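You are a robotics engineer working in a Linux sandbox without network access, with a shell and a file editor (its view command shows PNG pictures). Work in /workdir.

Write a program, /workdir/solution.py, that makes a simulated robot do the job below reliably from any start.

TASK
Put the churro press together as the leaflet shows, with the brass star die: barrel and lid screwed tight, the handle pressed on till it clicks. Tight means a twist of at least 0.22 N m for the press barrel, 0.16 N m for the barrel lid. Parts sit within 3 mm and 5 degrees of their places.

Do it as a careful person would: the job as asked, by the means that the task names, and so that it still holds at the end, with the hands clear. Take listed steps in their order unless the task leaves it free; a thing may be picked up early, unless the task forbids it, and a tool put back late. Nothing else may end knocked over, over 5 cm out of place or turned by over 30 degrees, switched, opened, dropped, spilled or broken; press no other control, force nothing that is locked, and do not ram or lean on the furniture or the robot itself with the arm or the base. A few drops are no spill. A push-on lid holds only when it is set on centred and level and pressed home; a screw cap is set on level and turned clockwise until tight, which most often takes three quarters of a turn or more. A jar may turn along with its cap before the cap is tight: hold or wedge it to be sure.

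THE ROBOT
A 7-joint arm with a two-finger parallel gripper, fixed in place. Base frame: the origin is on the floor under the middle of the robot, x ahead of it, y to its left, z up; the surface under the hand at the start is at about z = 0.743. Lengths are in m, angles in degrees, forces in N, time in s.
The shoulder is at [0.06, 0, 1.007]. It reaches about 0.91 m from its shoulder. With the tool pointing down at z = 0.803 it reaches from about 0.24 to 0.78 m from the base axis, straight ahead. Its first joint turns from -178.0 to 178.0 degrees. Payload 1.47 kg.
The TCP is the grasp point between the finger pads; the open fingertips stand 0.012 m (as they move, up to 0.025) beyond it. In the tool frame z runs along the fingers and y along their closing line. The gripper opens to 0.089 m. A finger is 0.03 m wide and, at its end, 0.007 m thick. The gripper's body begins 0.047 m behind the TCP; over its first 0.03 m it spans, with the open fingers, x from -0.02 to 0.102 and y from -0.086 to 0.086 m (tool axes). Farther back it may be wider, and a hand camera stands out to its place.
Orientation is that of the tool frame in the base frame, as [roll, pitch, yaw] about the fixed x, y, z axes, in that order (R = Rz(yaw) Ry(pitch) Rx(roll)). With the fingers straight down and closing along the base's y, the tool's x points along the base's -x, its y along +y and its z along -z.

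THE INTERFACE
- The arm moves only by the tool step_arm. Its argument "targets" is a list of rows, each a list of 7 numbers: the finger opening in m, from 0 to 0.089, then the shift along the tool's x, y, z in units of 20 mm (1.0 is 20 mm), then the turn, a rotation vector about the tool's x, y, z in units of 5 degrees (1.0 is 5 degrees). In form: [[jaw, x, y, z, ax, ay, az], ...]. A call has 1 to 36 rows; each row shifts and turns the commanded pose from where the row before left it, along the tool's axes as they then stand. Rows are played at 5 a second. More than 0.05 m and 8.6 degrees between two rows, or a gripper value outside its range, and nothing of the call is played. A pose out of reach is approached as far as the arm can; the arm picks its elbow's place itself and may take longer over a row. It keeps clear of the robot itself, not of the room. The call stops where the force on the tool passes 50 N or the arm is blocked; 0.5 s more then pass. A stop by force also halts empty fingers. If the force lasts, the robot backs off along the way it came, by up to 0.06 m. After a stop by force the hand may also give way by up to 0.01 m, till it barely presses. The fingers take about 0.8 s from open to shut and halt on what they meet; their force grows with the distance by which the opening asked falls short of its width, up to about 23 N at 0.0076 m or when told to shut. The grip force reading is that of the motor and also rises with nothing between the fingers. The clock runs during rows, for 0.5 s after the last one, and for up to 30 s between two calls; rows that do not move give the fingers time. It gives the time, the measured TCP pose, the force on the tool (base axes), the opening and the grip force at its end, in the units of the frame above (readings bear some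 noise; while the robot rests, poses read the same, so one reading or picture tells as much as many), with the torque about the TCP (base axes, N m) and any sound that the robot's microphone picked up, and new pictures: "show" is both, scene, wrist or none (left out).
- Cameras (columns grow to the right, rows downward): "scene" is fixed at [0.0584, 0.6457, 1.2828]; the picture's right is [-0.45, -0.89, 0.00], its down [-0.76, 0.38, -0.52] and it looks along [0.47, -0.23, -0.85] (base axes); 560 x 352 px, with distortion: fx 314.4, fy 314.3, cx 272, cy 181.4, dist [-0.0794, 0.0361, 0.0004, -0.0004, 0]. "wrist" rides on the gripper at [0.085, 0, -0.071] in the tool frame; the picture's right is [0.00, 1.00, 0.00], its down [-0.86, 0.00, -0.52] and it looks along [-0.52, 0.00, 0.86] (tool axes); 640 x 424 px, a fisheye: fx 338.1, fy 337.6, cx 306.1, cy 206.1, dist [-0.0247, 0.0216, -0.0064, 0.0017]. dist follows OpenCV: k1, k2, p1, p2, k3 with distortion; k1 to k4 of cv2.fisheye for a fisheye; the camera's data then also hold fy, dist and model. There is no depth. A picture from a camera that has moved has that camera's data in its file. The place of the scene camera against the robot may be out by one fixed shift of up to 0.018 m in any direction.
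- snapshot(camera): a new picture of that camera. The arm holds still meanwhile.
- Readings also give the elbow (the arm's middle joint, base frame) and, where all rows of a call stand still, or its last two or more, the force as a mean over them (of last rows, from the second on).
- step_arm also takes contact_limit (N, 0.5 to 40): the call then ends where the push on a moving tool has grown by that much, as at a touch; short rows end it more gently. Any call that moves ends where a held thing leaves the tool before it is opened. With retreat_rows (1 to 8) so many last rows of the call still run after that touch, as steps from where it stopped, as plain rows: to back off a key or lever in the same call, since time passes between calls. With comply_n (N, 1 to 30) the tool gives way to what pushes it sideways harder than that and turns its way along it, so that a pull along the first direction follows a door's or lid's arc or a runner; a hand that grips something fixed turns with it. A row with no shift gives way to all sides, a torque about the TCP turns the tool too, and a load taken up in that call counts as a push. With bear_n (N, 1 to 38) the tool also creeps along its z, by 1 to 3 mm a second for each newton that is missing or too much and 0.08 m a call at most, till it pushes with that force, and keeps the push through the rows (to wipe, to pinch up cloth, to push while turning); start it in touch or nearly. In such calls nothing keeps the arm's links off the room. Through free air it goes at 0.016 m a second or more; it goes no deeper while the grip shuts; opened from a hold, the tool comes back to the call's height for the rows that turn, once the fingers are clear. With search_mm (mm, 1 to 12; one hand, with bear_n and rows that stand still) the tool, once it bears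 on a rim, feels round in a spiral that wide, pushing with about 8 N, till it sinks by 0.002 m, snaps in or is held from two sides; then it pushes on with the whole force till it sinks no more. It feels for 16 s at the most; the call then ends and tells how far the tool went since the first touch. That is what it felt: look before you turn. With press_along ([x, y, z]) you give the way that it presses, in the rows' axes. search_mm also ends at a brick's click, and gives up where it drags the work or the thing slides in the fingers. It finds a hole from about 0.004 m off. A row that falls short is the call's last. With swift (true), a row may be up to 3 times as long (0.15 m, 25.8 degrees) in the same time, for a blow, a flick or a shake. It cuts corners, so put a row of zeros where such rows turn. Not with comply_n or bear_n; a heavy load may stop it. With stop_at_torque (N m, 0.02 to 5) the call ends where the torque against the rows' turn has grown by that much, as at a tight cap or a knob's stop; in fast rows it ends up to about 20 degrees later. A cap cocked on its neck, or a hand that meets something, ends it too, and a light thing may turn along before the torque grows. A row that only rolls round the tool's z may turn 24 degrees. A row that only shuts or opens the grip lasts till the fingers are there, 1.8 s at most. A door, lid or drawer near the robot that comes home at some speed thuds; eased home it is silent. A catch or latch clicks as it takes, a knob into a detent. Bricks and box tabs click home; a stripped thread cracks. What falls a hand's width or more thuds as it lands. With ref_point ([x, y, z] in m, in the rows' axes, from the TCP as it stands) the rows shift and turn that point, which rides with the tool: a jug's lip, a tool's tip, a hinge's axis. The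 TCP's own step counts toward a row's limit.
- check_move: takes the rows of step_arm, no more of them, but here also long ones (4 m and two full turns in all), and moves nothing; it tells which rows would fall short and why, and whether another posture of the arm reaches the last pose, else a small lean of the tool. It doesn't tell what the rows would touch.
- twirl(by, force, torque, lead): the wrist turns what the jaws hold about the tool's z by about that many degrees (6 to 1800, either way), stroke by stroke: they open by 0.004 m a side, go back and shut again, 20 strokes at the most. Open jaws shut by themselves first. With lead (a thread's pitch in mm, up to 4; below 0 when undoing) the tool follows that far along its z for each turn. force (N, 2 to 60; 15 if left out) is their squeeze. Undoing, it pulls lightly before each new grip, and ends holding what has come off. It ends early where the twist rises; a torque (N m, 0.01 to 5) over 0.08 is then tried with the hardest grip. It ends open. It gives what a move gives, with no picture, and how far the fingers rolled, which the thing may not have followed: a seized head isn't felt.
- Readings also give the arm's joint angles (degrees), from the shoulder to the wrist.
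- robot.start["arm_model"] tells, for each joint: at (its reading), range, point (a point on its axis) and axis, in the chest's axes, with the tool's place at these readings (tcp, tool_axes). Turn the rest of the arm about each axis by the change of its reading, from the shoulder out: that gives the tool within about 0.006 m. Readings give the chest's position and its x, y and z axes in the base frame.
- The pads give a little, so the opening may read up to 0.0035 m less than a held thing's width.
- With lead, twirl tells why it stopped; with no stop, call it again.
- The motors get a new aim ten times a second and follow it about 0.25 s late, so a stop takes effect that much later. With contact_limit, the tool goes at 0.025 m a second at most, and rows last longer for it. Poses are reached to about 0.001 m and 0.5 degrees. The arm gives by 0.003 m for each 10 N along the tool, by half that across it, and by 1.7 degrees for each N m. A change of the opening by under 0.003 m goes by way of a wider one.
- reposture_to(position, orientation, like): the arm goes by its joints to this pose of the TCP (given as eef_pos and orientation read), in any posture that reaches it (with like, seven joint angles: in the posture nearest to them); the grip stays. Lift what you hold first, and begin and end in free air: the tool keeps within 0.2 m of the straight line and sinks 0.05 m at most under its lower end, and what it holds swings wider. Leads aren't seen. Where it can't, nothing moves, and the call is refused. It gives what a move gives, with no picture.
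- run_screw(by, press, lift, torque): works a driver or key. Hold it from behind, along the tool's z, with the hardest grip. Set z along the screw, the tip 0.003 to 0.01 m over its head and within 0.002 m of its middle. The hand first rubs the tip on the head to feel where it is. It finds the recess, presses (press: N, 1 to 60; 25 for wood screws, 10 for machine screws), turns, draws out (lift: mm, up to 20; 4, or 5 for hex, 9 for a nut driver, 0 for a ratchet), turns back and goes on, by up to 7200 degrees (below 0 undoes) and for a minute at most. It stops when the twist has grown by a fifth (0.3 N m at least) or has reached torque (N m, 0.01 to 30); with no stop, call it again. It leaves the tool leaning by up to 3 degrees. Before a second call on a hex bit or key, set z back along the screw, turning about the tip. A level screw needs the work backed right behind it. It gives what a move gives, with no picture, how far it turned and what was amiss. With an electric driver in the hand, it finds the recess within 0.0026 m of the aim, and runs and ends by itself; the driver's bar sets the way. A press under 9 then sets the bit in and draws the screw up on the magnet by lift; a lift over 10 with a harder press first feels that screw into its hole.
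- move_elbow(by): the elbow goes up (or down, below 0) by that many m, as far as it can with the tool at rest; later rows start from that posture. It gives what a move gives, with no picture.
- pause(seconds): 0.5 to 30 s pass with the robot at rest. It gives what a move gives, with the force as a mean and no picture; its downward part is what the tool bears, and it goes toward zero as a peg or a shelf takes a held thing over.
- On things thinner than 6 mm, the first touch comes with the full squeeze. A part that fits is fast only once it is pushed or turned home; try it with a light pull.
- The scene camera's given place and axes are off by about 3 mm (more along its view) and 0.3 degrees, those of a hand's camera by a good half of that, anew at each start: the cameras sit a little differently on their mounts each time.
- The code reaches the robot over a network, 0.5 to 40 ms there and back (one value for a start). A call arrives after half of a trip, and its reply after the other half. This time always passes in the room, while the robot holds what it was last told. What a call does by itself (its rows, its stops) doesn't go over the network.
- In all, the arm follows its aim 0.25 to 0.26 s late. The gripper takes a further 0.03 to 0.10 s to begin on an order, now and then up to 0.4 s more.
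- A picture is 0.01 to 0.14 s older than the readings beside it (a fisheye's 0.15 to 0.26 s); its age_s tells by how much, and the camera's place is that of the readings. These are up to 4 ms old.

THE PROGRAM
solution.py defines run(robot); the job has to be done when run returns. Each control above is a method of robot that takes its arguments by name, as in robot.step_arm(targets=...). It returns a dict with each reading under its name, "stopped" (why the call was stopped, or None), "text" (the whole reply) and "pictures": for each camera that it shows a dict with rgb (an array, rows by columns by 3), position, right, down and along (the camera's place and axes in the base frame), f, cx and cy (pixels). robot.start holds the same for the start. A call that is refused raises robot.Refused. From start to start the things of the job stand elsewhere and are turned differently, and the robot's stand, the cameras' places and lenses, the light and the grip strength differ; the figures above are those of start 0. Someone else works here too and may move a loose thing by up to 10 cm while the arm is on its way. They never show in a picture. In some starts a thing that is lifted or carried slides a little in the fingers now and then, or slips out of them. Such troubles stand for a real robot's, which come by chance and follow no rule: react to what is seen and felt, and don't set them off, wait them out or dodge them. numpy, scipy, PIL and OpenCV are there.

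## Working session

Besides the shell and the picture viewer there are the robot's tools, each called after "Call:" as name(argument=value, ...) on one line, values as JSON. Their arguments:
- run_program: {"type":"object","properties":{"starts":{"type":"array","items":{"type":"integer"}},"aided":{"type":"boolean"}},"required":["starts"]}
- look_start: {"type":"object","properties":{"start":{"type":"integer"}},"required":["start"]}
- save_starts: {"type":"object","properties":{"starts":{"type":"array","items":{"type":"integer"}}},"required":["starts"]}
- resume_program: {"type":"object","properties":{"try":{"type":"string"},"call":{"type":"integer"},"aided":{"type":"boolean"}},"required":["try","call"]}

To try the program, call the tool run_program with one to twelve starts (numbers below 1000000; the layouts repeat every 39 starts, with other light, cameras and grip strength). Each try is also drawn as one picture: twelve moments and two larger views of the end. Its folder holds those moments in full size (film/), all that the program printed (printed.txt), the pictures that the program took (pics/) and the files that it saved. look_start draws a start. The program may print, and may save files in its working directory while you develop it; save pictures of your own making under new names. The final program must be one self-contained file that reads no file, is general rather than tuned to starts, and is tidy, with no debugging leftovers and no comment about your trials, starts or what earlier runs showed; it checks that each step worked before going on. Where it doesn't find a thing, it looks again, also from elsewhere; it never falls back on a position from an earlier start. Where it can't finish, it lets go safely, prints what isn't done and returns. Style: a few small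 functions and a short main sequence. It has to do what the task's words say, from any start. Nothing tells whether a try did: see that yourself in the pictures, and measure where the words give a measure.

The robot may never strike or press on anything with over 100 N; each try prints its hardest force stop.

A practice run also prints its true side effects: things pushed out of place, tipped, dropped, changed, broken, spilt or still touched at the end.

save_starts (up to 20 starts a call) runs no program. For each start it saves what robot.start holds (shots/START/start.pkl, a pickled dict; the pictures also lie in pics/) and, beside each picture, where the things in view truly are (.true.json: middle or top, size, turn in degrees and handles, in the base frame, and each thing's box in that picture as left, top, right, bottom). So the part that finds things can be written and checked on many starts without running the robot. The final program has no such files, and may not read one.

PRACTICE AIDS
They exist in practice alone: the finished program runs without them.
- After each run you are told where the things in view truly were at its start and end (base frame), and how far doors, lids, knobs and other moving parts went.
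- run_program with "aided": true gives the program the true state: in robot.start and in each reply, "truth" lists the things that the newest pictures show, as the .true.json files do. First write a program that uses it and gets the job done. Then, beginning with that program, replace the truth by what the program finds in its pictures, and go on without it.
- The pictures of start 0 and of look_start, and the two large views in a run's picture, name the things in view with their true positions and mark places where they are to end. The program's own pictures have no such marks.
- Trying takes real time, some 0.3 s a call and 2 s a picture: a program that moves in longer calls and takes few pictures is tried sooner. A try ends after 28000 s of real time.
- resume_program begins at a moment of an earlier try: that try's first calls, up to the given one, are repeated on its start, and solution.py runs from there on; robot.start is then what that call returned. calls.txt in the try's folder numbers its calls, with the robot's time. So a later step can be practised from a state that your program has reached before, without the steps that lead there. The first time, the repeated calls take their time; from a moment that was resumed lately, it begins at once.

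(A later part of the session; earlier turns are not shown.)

View /workdir/runs/039_start298/film.png

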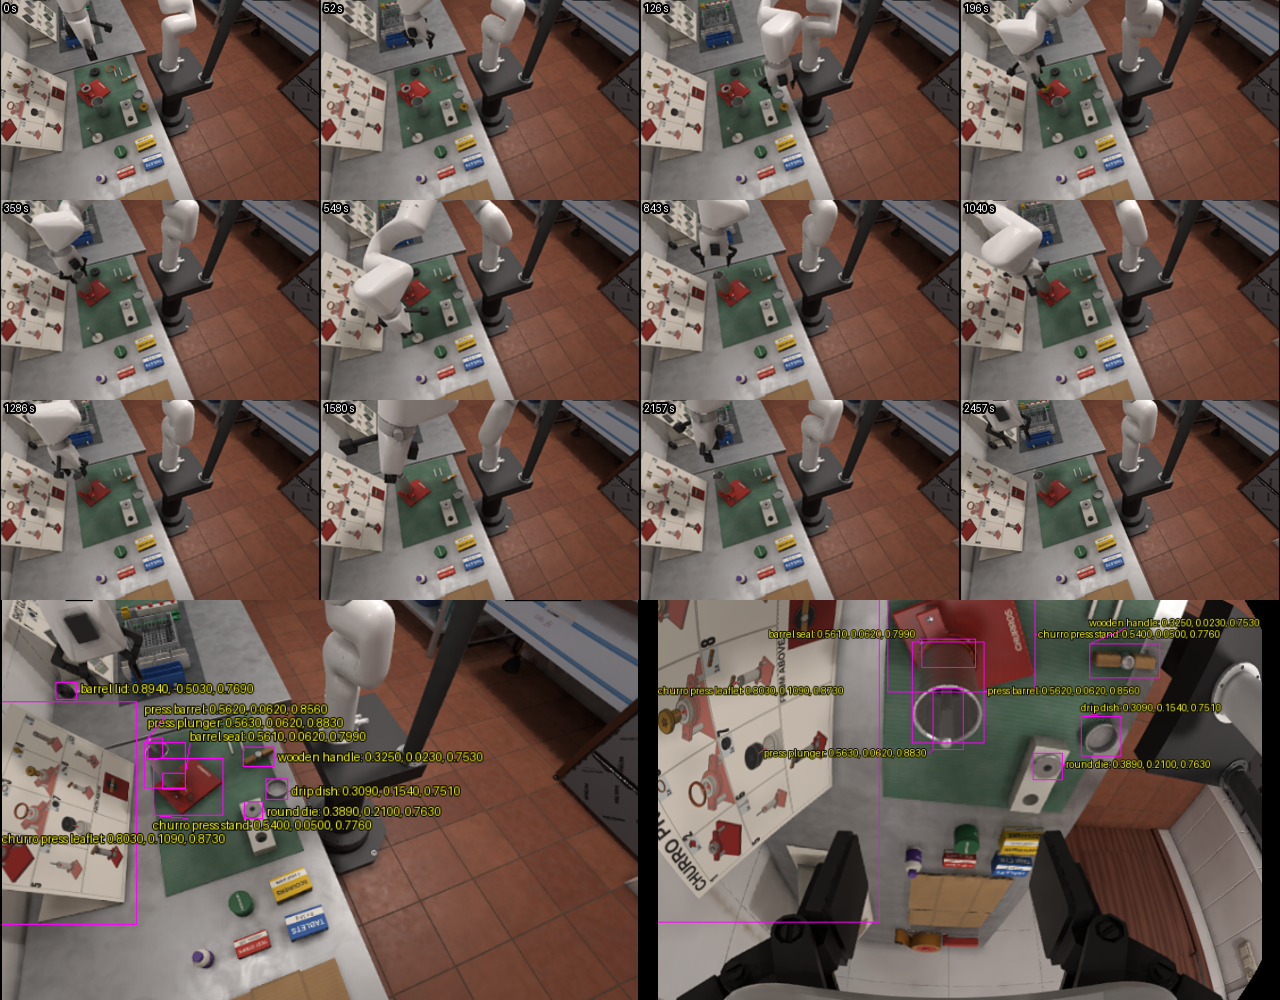

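```bash
cd /workdir; sed -n 1,620p solution.py
```

```text
"""Puts the churro press together: seal, star die, barrel, plunger, lid, handle and drip dish."""
from contextlib import suppress
from copy import copy
from dataclasses import dataclass, replace
from functools import partial
from itertools import combinations, product

import cv2
import numpy as np
from scipy import ndimage
from scipy.spatial.transform import Rotation

UP = np.array([0.0, 0.0, 1.0])
SHOULDER = np.array([0.06, 0.0, 1.007])
TABLE = 0.743
OPEN = 0.089
ATTEMPTS = 24
PATIENCE = 2400.0       # seconds after which no further attempt is begun


class Trouble(Exception):
    """A step did not go as planned."""


# ---------------------------------------------------------------- geometry

def unit(v):
    return v / (np.linalg.norm(v, axis=-1, keepdims=True) + 1e-12)


def level(angle):
    """Horizontal unit vector(s) at an angle (degrees) from the base's x."""
    a = np.radians(angle)
    return np.stack([np.cos(a), np.sin(a), np.zeros_like(a)], -1)


def heading(v):
    return np.degrees(np.arctan2(v[..., 1], v[..., 0]))


def wrap(angle):
    return (angle + 180) % 360 - 180


def angle_between(a, b):
    return np.degrees(np.arccos(np.clip(np.sum(a * b, -1), -1, 1)))


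def turn(vector):
    """Rotation matrix of a rotation vector in degrees."""
    return Rotation.from_rotvec(vector, degrees=True).as_matrix()


def turn_between(a, b):
    """The angle between two sets of axes."""
    return np.degrees(np.arccos(np.clip((np.sum(a * b, (-2, -1)) - 1) / 2, -1, 1)))


def swing(a, b):
    """The shortest rotation that takes direction a to direction b."""
    return turn(unit(np.cross(a, b)) * angle_between(a, b)[..., None])


def hand_axes(yaw, along=-UP):
    """Tool axes with the camera side toward yaw, then leant so that the fingers point along."""
    return swing(-UP, along) @ turn(np.multiply.outer(yaw, UP)) @ np.diag([1.0, -1.0, -1.0])


def hand_yaw(R):
    return heading((swing(R[:, 2], -UP) @ R)[:, 0])


def fingertip(width):
    """How far the fingertips stand beyond the TCP at an opening."""
    return np.sqrt(0.055 ** 2 - (0.035465 - (OPEN - width) / 2) ** 2) - 0.030039


@dataclass
class Pose:
    p: np.ndarray
    R: np.ndarray

    @property
    def axis(self):
        return self.R[..., 2]

    def __matmul__(self, other):
        return Pose(self.p + (self.R @ other.p[..., None])[..., 0], self.R @ other.R)

    def __getitem__(self, index):
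        return Pose(self.p[index], self.R[index])

    def inverse(self):
        back = np.swapaxes(self.R, -1, -2)
        return Pose(-(back @ self.p[..., None])[..., 0], back)

    def shifted(self, by):
        return Pose(self.p + by, self.R)

    def carry(self, points):
        """Points of this frame in the base frame."""
        return points @ np.swapaxes(self.R, -1, -2) + self.p[..., None, :]

    def local(self, points):
        return (points - self.p) @ self.R


def stack(poses):
    return Pose(np.array([pose.p for pose in poses]), np.array([pose.R for pose in poses]))


def backed(hand, by):
    return hand.shifted(-by * hand.axis)


def posture(hand):
    """With the elbow up: the wrist centre, the forearm's direction and the last joint's angle."""
    z = hand.axis
    forearm = unit(unit((hand.p - SHOULDER) * [1, 1, 0]) - 0.6 * UP)
    for _ in range(3):
        offset = unit(forearm - z * np.sum(forearm * z, -1, keepdims=True))
        wrist = hand.p - 0.247 * z - 0.076 * offset
        span = np.linalg.norm(wrist - SHOULDER, axis=-1)
        bend = np.arccos(np.clip((span ** 2 + 0.351 ** 2 - 0.298 ** 2) / (2 * span * 0.351), -1, 1))
        slope = np.arcsin((wrist[..., 2] - SHOULDER[2]) / span) - bend - 0.22
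        forearm = level(heading(wrist - SHOULDER)) * np.cos(slope)[..., None] + UP * np.sin(slope)[..., None]
    x = hand.R[..., 0]
    roll = np.degrees(np.arctan2(np.sum(np.cross(offset, x) * z, -1), np.sum(offset * x, -1)))
    return wrist, forearm, roll


def cramp(hand):
    """By how many degrees the wrist comes too near to being straight, or is bent backward."""
    forearm, side = posture(hand)[1], unit(np.cross(UP, hand.p - SHOULDER))
    inward, aside = (90 - angle_between(hand.axis, way) for way in (np.cross(side, forearm), side))
    return (24 - np.hypot(inward.clip(0), aside)).clip(0) + (-inward).clip(0)


def stretch(hand):
    """How far the arm would have to stretch past its comfortable range; below 0: fold past it."""
    arm = posture(hand)[0] - SHOULDER
    return (np.linalg.norm(arm, axis=-1) - 0.63).clip(0) - (0.14 - np.hypot(arm[..., 0], arm[..., 1])).clip(0)


def reachable(hand):
    return (np.abs(stretch(hand)) < 0.01) & (np.abs(posture(hand)[2]) < 150)


def within_reach(hand):
    """The pose, drawn toward a comfortable distance from the robot."""
    for _ in range(4):
        hand = hand.shifted(-stretch(hand) * level(heading(hand.p - SHOULDER)))
    return hand


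# ---------------------------------------------------------------- shapes

class Solid:
    """A box; with a bore given, a tube about z; with a floor's thickness too, a cup."""

    def __init__(self, low, high, bore=None, floor=0.0):
        self.centre, self.half = np.add(high, low) / 2, np.subtract(high, low) / 2
        self.bore, self.floor = bore, floor

    def raised(self, by):
        return Solid(self.centre - self.half + by * UP, self.centre + self.half + by * UP, self.bore, self.floor)

    def distance(self, points):
        q = np.abs(points - self.centre)
        if self.bore is None:
            q = q - self.half
        else:
            rho = np.hypot(q[..., 0], q[..., 1])
            hollow = self.bore - rho if self.bore else -1
            if self.floor:
                hollow = np.minimum(hollow, points[..., 2] - self.centre[2] + self.half[2] - self.floor)
            q = np.stack([np.maximum(rho - self.half[0], hollow), q[..., 2] - self.half[2]], -1)
        return np.linalg.norm(np.maximum(q, 0), axis=-1) + np.minimum(q.max(-1), 0)

    def edges(self, eye, gap):
        """Points, about gap apart, and tangents of the rims and outlines seen from eye.
        A box's edge between two faces that both show is left out, for it is rounded."""
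        def line(a, b):
            count = int(np.linalg.norm(b - a) / gap) + 1
            return a + np.outer((np.arange(count) + 0.5) / count, b - a), np.tile(unit(b - a), (count, 1))

        def rim(radius, z):
            angles = np.linspace(0, 360, int(6.3 * radius / gap) + 6, endpoint=False)
            return radius * level(angles) + z * UP, level(angles + 90)

        (radius, _, z), toward = self.half, eye - self.centre
        if self.bore is None:
            corners = np.array(list(product((-1, 1), repeat=3)))
            found = [line(a * self.half, b * self.half) for a, b in combinations(corners, 2)
                     if (a != b).sum() == 1 and ((a + b) / 2 * toward > self.half).sum() < 2]
        else:
            spread = np.degrees(np.arccos(min(1.0, radius / (np.hypot(*toward[:2]) + 1e-9))))
            sides = radius * level(heading(toward) + np.array([-spread, spread]))
            found = [rim(r, h) for r, low in ((radius, -z), (self.bore, self.floor - z)) if r for h in (low, z)]
            found += [line(side - z * UP, side + z * UP) for side in sides if spread]
        return np.vstack([f[0] for f in found]) + self.centre, np.vstack([f[1] for f in found])


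def tube(radius, low, high, bore=0.0, floor=0.0, x=0.0):
    return Solid((x - radius, -radius, low), (x + radius, radius, high), bore, floor)


def distance(solids, points):
    return np.min([solid.distance(points) for solid in solids], 0)


def outline(solids, eye, gap, hidden=lambda points: 1.0):
    """The edges of a body that neither it nor others (hidden: distance to them) cover."""
    points, tangents = (np.vstack(v) for v in zip(*(solid.edges(eye, gap) for solid in solids)))
    rays = points[:, None] + unit(eye - points)[:, None] * np.geomspace(0.0004, 0.16, 60)[:, None]
    seen = distance(solids, rays).min(1) > -0.0001
    seen &= np.broadcast_to(hidden(rays[:, 15:]), rays[:, 15:, 0].shape).min(1) > 0
    return points[seen], tangents[seen]


def nearest(things, points):
    """Distance of points from the nearest of the things, each a part with its pose."""
    gaps = np.ones(points.shape[:-1])
    for part, pose in things:
        local = pose.local(points)
        near = (np.abs(local[..., :2]).max(-1) < 0.14) & (local[..., 2] < part.height + 0.04)
        gaps[near] = np.minimum(gaps[near], distance(part.solids, local[near]))
    return gaps


def fingers(width, slack=0.0):
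    """The fingers and their links in the tool frame, tips first; slack: how much wider each may open."""
    y, z, out = width / 2, fingertip(width), width / 2 + slack
    boxes = [(0.015, y, out + 0.007, z - 0.02, z), (0.015, y, out + 0.013, z - 0.045, z - 0.018),
             (0.016, y, out + 0.026, z - 0.07, z - 0.045), (0.018, y / 2, out * 0.6 + 0.058, -0.08, z - 0.068)]
    return [Solid((-x, min(side * a, side * b), low), (x, max(side * a, side * b), high))
            for x, a, b, low, high in boxes for side in (-1, 1)]


HAND_BODY = [Solid((-0.026, -0.05, -0.09), (0.026, 0.05, -0.05)),
             Solid((-0.038, -0.05, -0.15), (0.038, 0.05, -0.09)),
             Solid((-0.054, -0.018, -0.12), (-0.038, 0.018, -0.075)),
             Solid((0.07, -0.022, -0.105), (0.106, 0.022, -0.056)),
             tube(0.046, -0.2, -0.15), tube(0.046, -0.28, -0.24)]


def wire(solids, gap):
    return np.vstack([solid.edges(solid.centre, gap)[0] for solid in solids])


# ---------------------------------------------------------------- the parts

# Colours as ranges of log(red / green), log(green / blue) and brightness, with the mat as reference.
MAT_RGB = np.array([75.0, 98.0, 83.5])
GREEN = (-0.36, -0.12), (0.07, 0.24), (15, 170)
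GREY = (-0.10, 0.10), (-0.09, 0.10), (25, 400)
STEEL = *GREY[:2], (78, 400)
BLACK = *GREY[:2], (15, 100)
WHITE = (-0.06, 0.11), (-0.02, 0.14), (85, 400)
WOOD = (0.13, 0.38), (0.22, 0.54), (45, 220)
RED = (0.15, 1.4), (-0.1, 0.2), (25, 220)
ORANGE = (0.36, 1.1), (0.26, 1.1), (40, 220)
BRASS = (0.0, 0.8), (0.5, 2.0), (25, 300)


def ring(radius, z, count=12):
    return radius * level(np.arange(count) * 360 / count) + z * UP


def resting(height=0.0, tilt=0.0, roll=0.0):
    """A way to lie on the mat: the height of the origin, and the turns from upright about y and x."""
    return Pose(height * UP, turn([0, tilt, 0]) @ turn([roll, 0, 0]))


@dataclass(eq=False)
class Part:
    """A part in its own frame: origin in the middle of its underside, z up its axis."""
    name: str
    solids: list
    colour: tuple
    spots: np.ndarray               # where that colour shows from above
    rests: tuple = (resting(),)     # ways in which it is laid out
    falls: tuple = ()               # further ways to lie after a fall
    twins: int = 1                  # ways to lie, rolled about x, that look alike from afar
    period: float = 0               # turn about z that brings it back onto itself; 0 if round
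    width: float = 0.0              # between the fingers
    grip: float = 0.0               # height on the axis where the fingers hold it
    depth: float = 0.0              # how far the fingertips go past that height
    regrip: tuple = ()              # another width and height, for standing it up again
    mouth: float = 0.0              # height of the origin over the mat where it first meets the press
    seat: float = 0.0               # that height in the finished press
    give: float = 0.002             # how far over its seat it may be let go
    least: float = 0.2              # a fit to the pictures below this is some other thing
    wobble: float = 2.5             # a tilt that pictures do not tell from upright
    torque: float = 0.0             # for a thread: the twist that it is tightened to

    @property
    def height(self):
        return max(solid.centre[2] + solid.half[2] for solid in self.solids)

    @property
    def yaws(self):
        """Turns about z after which it looks the same."""
        return np.arange(0.0, 360, self.period or 10)

    @property
    def landing(self):
        """Height of the origin once it is put on, before any screwing."""
        return self.seat + (THREAD_LENGTH if self.torque else 0.0)


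THREAD_LENGTH, THREAD_PITCH = 0.006, 0.003

# The bare steel of the handle's hub, as points and their normals: its flanks, its socket's rim and its cap.
HUB_TOP = 0.0207
HUB_FLANKS = level(np.add.outer([50, 230], np.arange(0, 81, 16)).ravel())
HUB_POINTS = np.vstack([*(0.0109 * HUB_FLANKS + z * UP for z in np.linspace(0.002, 0.017, 6)),
                        ring(0.0087, 0, 24), ring(0.007, HUB_TOP, 18), ring(0.003, HUB_TOP, 11)])
HUB_NORMALS = np.vstack([*[HUB_FLANKS] * 6, *[-UP] * 24, *[UP] * 29])

# The stand's frame: origin on the mat under the neck, x along the bridge, -y toward the front.
PLATE_TOP = 0.0103
PLATE = Solid((-0.068, -0.095, 0.004), (0.068, 0.045, PLATE_TOP))
NECK = Part('neck', [tube(0.024, 0.054, 0.066, bore=0.0147), tube(0.0147, 0.054, 0.0643, bore=0.0137)],
            RED, ring(0.04, PLATE_TOP), width=0.048, grip=0.06, depth=0.005)
STAND = Part('stand', NECK.solids + [
    PLATE, Solid((-0.064, -0.0116, 0.048), (0.064, 0.0116, 0.0535)), tube(0.034, 0.049, 0.0537, bore=0.0137),
    *(tube(0.0068, PLATE_TOP, 0.048, x=x) for x in (-0.055, 0.055)),
    *(tube(0.0039, 0.0535, 0.0545, x=x) for x in (-0.055, 0.055))],
    RED, ring(0.06, PLATE_TOP, 24) - [0, 0.025, 0], period=360)

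SEAL = Part('seal', [tube(0.0295, 0.0008, 0.0039, bore=0.0248)], ORANGE, ring(0.0272, 0.003),
            rests=(resting(), resting(0.004), resting(0.008)),
            width=0.059, grip=0.002, depth=0.003, mouth=0.066, seat=0.054, give=0.006)
DIE = Part('star die', [tube(0.0125, 0.001, 0.024), tube(0.0228, 0.0245, 0.031)], BRASS,
           np.vstack([ring(0.016, 0.029, 8), ring(0.005, 0.012, 4)]),
           rests=(resting(), resting(0.009, 66)), falls=(resting(0.031, 180),), regrip=(0.025, 0.013),
           width=0.046, grip=0.028, depth=0.006, mouth=0.066, seat=0.042, give=0.016)
BARREL = Part('barrel', [tube(0.028, 0.0005, 0.1096, bore=0.0245)], GREY, ring(0.0262, 0.1096),
              falls=(resting(0.028, 90),), regrip=(0.056, 0.075),
              width=0.056, grip=0.097, depth=0.015, mouth=0.074, seat=0.058, torque=0.33)
PLUNGER = Part('plunger', [tube(0.024, 0.002, 0.015), tube(0.0049, 0.015, 0.1305)], WHITE, ring(0.016, 0.012),
               falls=(resting(0.026, 99.4),), regrip=(0.010, 0.06),
               width=0.010, grip=0.122, depth=0.012, mouth=0.168, seat=0.074, give=0.008)
LID = Part('lid', [tube(0.024, 0.001, 0.01, bore=0.009), tube(0.0287, 0.01, 0.0232, bore=0.0051)], BLACK,
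           ring(0.018, 0.019), falls=(resting(0.0232, 180), resting(0.0287, 90)), twins=2, regrip=(0.058, 0.014),
           width=0.058, grip=0.0165, depth=0.0065, mouth=0.206, seat=0.1605, torque=0.27)
HANDLE = Part('handle', [tube(0.0109, 0, 0.0115, bore=0.0064), tube(0.0109, 0.0115, 0.0184),
                         Solid((-0.0475, -0.0084, 0.001), (0.0475, 0.0084, 0.0172))],
              WOOD, np.array([(x, 0, 0.012) for x in (-0.04, -0.03, -0.02, 0.02, 0.03, 0.04)]), period=180,
              falls=(resting(HUB_TOP, 180), resting(0.0109, 0, 90), resting(0.0475, 90)), twins=4,
              width=0.022, grip=0.0105, depth=0.0075, mouth=0.206, seat=0.1945, give=0.006, wobble=10)
DISH = Part('drip dish', [tube(0.029, 0, 0.017, bore=0.026, floor=0.0035)], STEEL,
            np.vstack([ring(0.0275, 0.017), ring(0.01, 0.004)]),
            falls=(resting(0.017, 180), resting(0.029, 90)), twins=2,
            width=0.058, grip=0.0095, depth=0.0055, mouth=0.012, seat=0.012, give=0.003, least=0.3)
PARTS = [SEAL, DIE, BARREL, PLUNGER, LID, HANDLE, DISH]
ROUND_DIE = replace(DIE, name='round die', colour=GREY, rests=(resting(0.004),), least=0.3)     # stays in its rack


def upended(part, pose):
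    """The pose of a part that fills the same place with its ends swapped."""
    return pose @ resting(part.height, 180)


def with_parts(base, parts):
    """The stand and the parts in their places on it, as one body."""
    return replace(base, solids=base.solids + [solid.raised(part.seat) for part in parts for solid in part.solids])


# ---------------------------------------------------------------- the arm

class Arm:
    """Moves the hand to poses in the base frame and keeps the newest readings."""

    def __init__(self, robot):
        self.robot, self.jaw, self.gain, self.sounds = robot, OPEN, np.ones(3), []
        self.calibrated = False
        self.read(robot.start)
        self.mount = self.pose.inverse() @ camera_pose(robot.start['pictures']['wrist'])

    def read(self, reply):
        R = Rotation.from_euler('xyz', reply['orientation'], degrees=True).as_matrix()
        self.pose = Pose(np.array(reply['eef_pos'], float), R)
        self.time, self.width, self.joints = reply['time'], reply['width'], reply['joint angles']
        self.torque, self.stopped = np.array(reply['ft_torque']), reply['stopped']
        self.sounds += [str(reply['heard'])] if reply.get('heard') else []
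        return not self.stopped

    @property
    def holding(self):
        return self.jaw == 0 and self.width > 0.004

    def path(self, goals, step=0.04, twist=8.0):
        """Poses through the goals; the hand turns the way that keeps its last joint in range."""
        def between(count):
            t = np.arange(count + 1) / count
            along = unit(first.axis + np.outer(t, goal.axis - first.axis))
            return Pose(first.p + np.outer(t, goal.p - first.p), hand_axes(first_yaw + t * (yaw - first_yaw), along))

        poses, first = [], self.pose
        free_yaw = heading(first.p - SHOULDER) - self.joints[6]
        yaw = free_yaw + wrap(hand_yaw(first.R) - free_yaw)
        for goal, step in zip(goals, np.broadcast_to(step, len(goals))):
            first_yaw, free_yaw = yaw, heading(goal.p - SHOULDER) - posture(goal)[2]
            yaw += wrap(hand_yaw(goal.R) - yaw)
            if abs(yaw - free_yaw) > 180 and abs(yaw - first_yaw) > 20:
                yaw = free_yaw + wrap(yaw - free_yaw)
            rough = between(10).R
            angle = 10.5 * turn_between(rough[:-1], rough[1:]).max()
            poses += list(between(int(max(np.linalg.norm(goal.p - first.p) / step, angle / twist)) + 1)[1:])
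            first = goal
        return poses

    def rows(self, goals, step, twist):
        poses = stack([self.pose, *self.path(goals, step, twist)])
        steps = poses[:-1].inverse() @ poses[1:]
        spins = Rotation.from_matrix(steps.R).as_rotvec(degrees=True)
        return np.column_stack([np.full(len(spins), self.jaw), steps.p / 0.02, spins / 5]).tolist()

    def can_follow(self, goals):
        return not self.robot.check_move(targets=self.rows(goals, 0.15, 24)[:36])['stopped']

    def move(self, *goals, step=0.04, twist=8.0, **options):
        """True if the hand got to the last goal without a stop."""
        rows = self.rows(goals, step, twist)
        rows += [[self.jaw] + [0.0] * 6] * (len(rows) > 3 and not options)
        return all(self.read(self.robot.step_arm(targets=rows[first:first + 36], **options))
                   for first in range(0, len(rows), 36))

    def go(self, *goals, **options):
        if not self.move(*goals, **options) or np.linalg.norm(goals[-1].p - self.pose.p) > 0.015:
            raise Trouble(f'a move fell short: {self.stopped}')

    def lift_elbow(self):
        if abs(np.prod(np.sin(np.radians(self.joints[1:3])))) > 0.35:
            self.read(self.robot.move_elbow(by=0.3))

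    def unwind(self):
        """Brings the elbow back over the arm if it has swung far aside; the hand has to be high and clear."""
        if abs(self.joints[2]) > 60:
            bearing = heading(self.pose.p - SHOULDER)
            self.read(self.robot.reposture_to(
                position=[*(SHOULDER + 0.35 * level(bearing))[:2], 1.15], orientation=[180.0, 0.0, float(bearing)],
                like=[float(bearing), -15.0, 0.0, 100.0, 0.0, 95.0, 0.0]))

    def settle(self, goal, point=(0, 0, 0)):
        """Moves to a near goal and trims away what the joints' friction leaves at a point of the tool."""
        self.go(goal, step=0.02, twist=5)
        for _ in range(7):
            error = goal.p - self.pose.p + (goal.R - self.pose.R) @ point
            spin = Rotation.from_matrix(goal.R @ self.pose.R.T).as_rotvec(degrees=True)
            if np.linalg.norm(error * [1, 1, 0.6]) < 0.0003 and np.linalg.norm(spin) < 0.5:
                break
            R = turn(0.6 * spin * (np.linalg.norm(spin) > 0.3)) @ self.pose.R
            self.go(Pose(self.pose.p + 0.6 * error - (R - self.pose.R) @ point, R))

    def feel(self, by, limit=4.0, step=0.003):
        """Moves slowly until the hand meets something; True if it did."""
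        return not self.move(self.pose.shifted(by), step=step, contact_limit=limit)

    def still(self, count=1, **options):
        return self.read(self.robot.step_arm(targets=[[self.jaw] + [0.0] * 6] * count, **options))

    def twist(self, count=4):
        """The mean torque about the vertical over so many readings."""
        total = 0.0
        for _ in range(count):
            self.still()
            total += self.torque[2] / count
        return total

    def grip(self, width):
        self.jaw = float(min(width, OPEN))
        self.still()

    def twirl(self, **how):
        self.read(self.robot.twirl(**how))
        self.jaw = float(min(self.width, OPEN))

    def look(self):
        self.still()
        picture = self.robot.snapshot(camera='wrist')['pictures']['wrist']
        return View(picture, self.pose, self.mount, self.width, self.gain)


# ---------------------------------------------------------------- pictures

def camera_pose(picture):
    axes = np.array([picture['right'], picture['down'], picture['along']], float).T
    return Pose(np.array(picture['position'], float), Rotation.from_matrix(axes).as_matrix())


def project(picture, points):
    """Pixels of points given in the camera's frame."""
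    x, y, z = np.moveaxis(points, -1, 0)
    k, off_axis = picture['dist'], np.hypot(x, y) + 1e-12
    if picture['model'] == 'fisheye':
        t = np.arctan2(off_axis, z)
        scale = t * np.polyval([k[3], k[2], k[1], k[0], 1], np.minimum(t * t, 1.7)) / off_axis
    else:
        z = np.maximum(z, 1e-3)
        scale = np.polyval([k[1], k[0], 1], np.minimum(off_axis / z, 1.5) ** 2) / z
    return np.stack([picture['f'] * x * scale + picture['cx'], picture['fy'] * y * scale + picture['cy']], -1)


def sample(image, pixels):
    pixels = pixels.astype(np.float32)
    return cv2.remap(image, pixels[..., 0], pixels[..., 1], cv2.INTER_LINEAR)


def has_colour(rgb, colour):
    r, g, b = np.moveaxis(rgb + 6, -1, 0)
    values = np.log(r / g), np.log(g / b), rgb.mean(-1)
    return np.all([(low < v) & (v < high) for v, (low, high) in zip(values, colour)], 0)


class View:
    """A picture of the hand's camera, with the hand's pose at that moment."""

    def __init__(self, picture, hand, mount, width, gain):
        self.picture, self.hand, self.mount = picture, hand, mount
        self.rgb = cv2.GaussianBlur((picture['rgb'] * gain).astype(np.float32), (0, 0), 0.7)
        dx, dy = (cv2.Sobel(self.rgb, -1, *order, scale=1 / 8) for order in ((1, 0), (0, 1)))
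        dim = (self.rgb.mean(-1) + 40) / 140
        self.tensor = np.dstack([(dx * dx).sum(-1), (dx * dy).sum(-1), (dy * dy).sum(-1)]) / dim[..., None]
        self.free = np.zeros(dim.shape, np.float32)
        self.free[3:-48, 3:-3] = 1
        self.free[self.covered(fingers(width), hand, 4)] = 0

    @property
    def camera(self):
        return self.hand @ self.mount

    def pixels(self, points):
        return project(self.picture, self.camera.local(points))

    def covered(self, solids, pose, border):
        """The pixels that the solids cover, with a border of so many more."""
        mask = np.zeros(self.rgb.shape[:2], np.uint8)
        for solid in solids:
            hull = cv2.convexHull(self.pixels(pose.carry(wire([solid], 0.006))).round().astype(np.int32))
            cv2.fillConvexPoly(mask, hull, 1)
            cv2.polylines(mask, [hull], True, 1, 2 * border)
        return mask > 0

    def without(self, part, pose):
        """The same view with a part blanked out."""
        view = copy(self)
        view.free = self.free * ~self.covered(part.solids, pose, 3)
        return view

    def edge_strength(self, pixels, normals):
        """Contrast across the normals; none where the picture changes along them or the hand is in the way."""
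        xx, xy, yy = np.moveaxis(sample(self.tensor, pixels), -1, 0)
        across = xx * normals[..., 0] ** 2 + 2 * xy * normals[..., 0] * normals[..., 1] + yy * normals[..., 1] ** 2
        return np.sqrt(np.maximum(across - 3 * (xx + yy - across), 0)) * (sample(self.free, pixels) > 0.9)


def colour_share(views, part, poses):
    """For each pose: the share of the part's spots that show its colour."""
    hits = seen = 0
    for view in views:
        pixels = view.pixels(poses.carry(part.spots).reshape(-1, len(part.spots), 3))
        free = sample(view.free, pixels) > 0.9
        hits, seen = hits + (free & has_colour(sample(view.rgb, pixels), part.colour)).sum(1), seen + free.sum(1)
    return hits / np.maximum(seen, 3)


def colour_fit(views, part, pose):
    """How well the part's colour shows on it and ends at its outline."""
    share = colour_share(views, part, pose)[0]
    if part.colour in (GREY, STEEL, WHITE, BLACK) and abs(pose.axis[2]) < 0.7:
        return max(share, 0.5)      # on its side, such a part mirrors the mat
    if part.colour in (GREY, STEEL, WHITE):
        return share
    around = [v.rgb[v.covered(part.solids, pose, 7) & ~v.covered(part.solids, pose, 3) & (v.free > 0)] for v in views]
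    return share * (1 - has_colour(np.vstack(around + [MAT_RGB]), part.colour).mean())


def edge_matches(view, solids, pose, spread, axes, others):
    """For the body's outline in a view: how each point moves across its edge with the body's pose
    and with the camera's mount, and the offsets and weights of the picture's edges near it."""
    eye = view.camera.p
    middle = pose.p + pose.axis * np.mean([solid.centre[2] for solid in solids])
    gap = max(0.0025, np.linalg.norm(eye - middle) / 70)
    points, tangents = outline(solids, pose.local(eye), gap, lambda rays: nearest(others, pose.carry(rays)))
    points, tangents = pose.carry(points), tangents @ pose.R.T
    pixels = view.pixels(points)
    free = sample(view.free, pixels[None])[0] > 0.9 if len(points) else []
    if np.sum(free) < 5:
        return np.zeros((0, 12)), np.zeros((0, 6)), np.zeros((0, 6))
    points, tangents, pixels = points[free], tangents[free], pixels[free]
    normals = unit(view.pixels(points + 1e-5 * tangents) - pixels)[:, ::-1] * [1, -1]
    slope = np.stack([((view.pixels(points + d) - pixels) * normals).sum(-1) for d in 1e-5 * np.eye(3)], -1) / 1e-5
    by_body = [slope @ axes, np.radians(np.cross(points - middle, slope)) @ axes]
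    by_mount = [-slope @ view.hand.R, -np.radians(np.cross(points - eye, slope)) @ view.hand.R]
    jacobian = np.hstack(by_body + by_mount)
    span = np.clip(2.5 * np.linalg.norm(jacobian * spread, axis=1).max(), 4, 45)
    steps = np.arange(-span, span, 0.5)
    strength = view.edge_strength(pixels[:, None] + steps[:, None] * normals[:, None], normals[:, None])
    before, peak, after = strength[:, :-2], strength[:, 1:-1], strength[:, 2:]
    weight = np.where((peak > before) & (peak >= after) & (before * after > 0), peak ** 2 / (peak ** 2 + 5 ** 2), 0)
    offset = steps[1:-1] + 0.25 * (before - after) / np.minimum(before - 2 * peak + after, -1e-6)
    best = np.argsort(-weight, 1)[:, :6]
    return jacobian, np.take_along_axis(offset, best, 1), np.take_along_axis(weight, best, 1)


def edge_fits(views, part, pose, others=()):
    """For each point of the part's outline in the views: how well it lies on an edge."""
    found = [edge_matches(view, part.solids, pose, np.zeros(12), np.eye(3), others) for view in views]
    _, offsets, weights = (np.vstack(v) for v in zip(*found))
    return (weights * np.exp(-0.5 * (offsets / 0.7) ** 2)).max(1)


def agreement(views, part, pose, others=()):
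    """The share of the part's outline that lies on edges."""
    fits = edge_fits(views, part, pose, others)
    return fits.mean() if len(fits) >= 12 else 0.0
```

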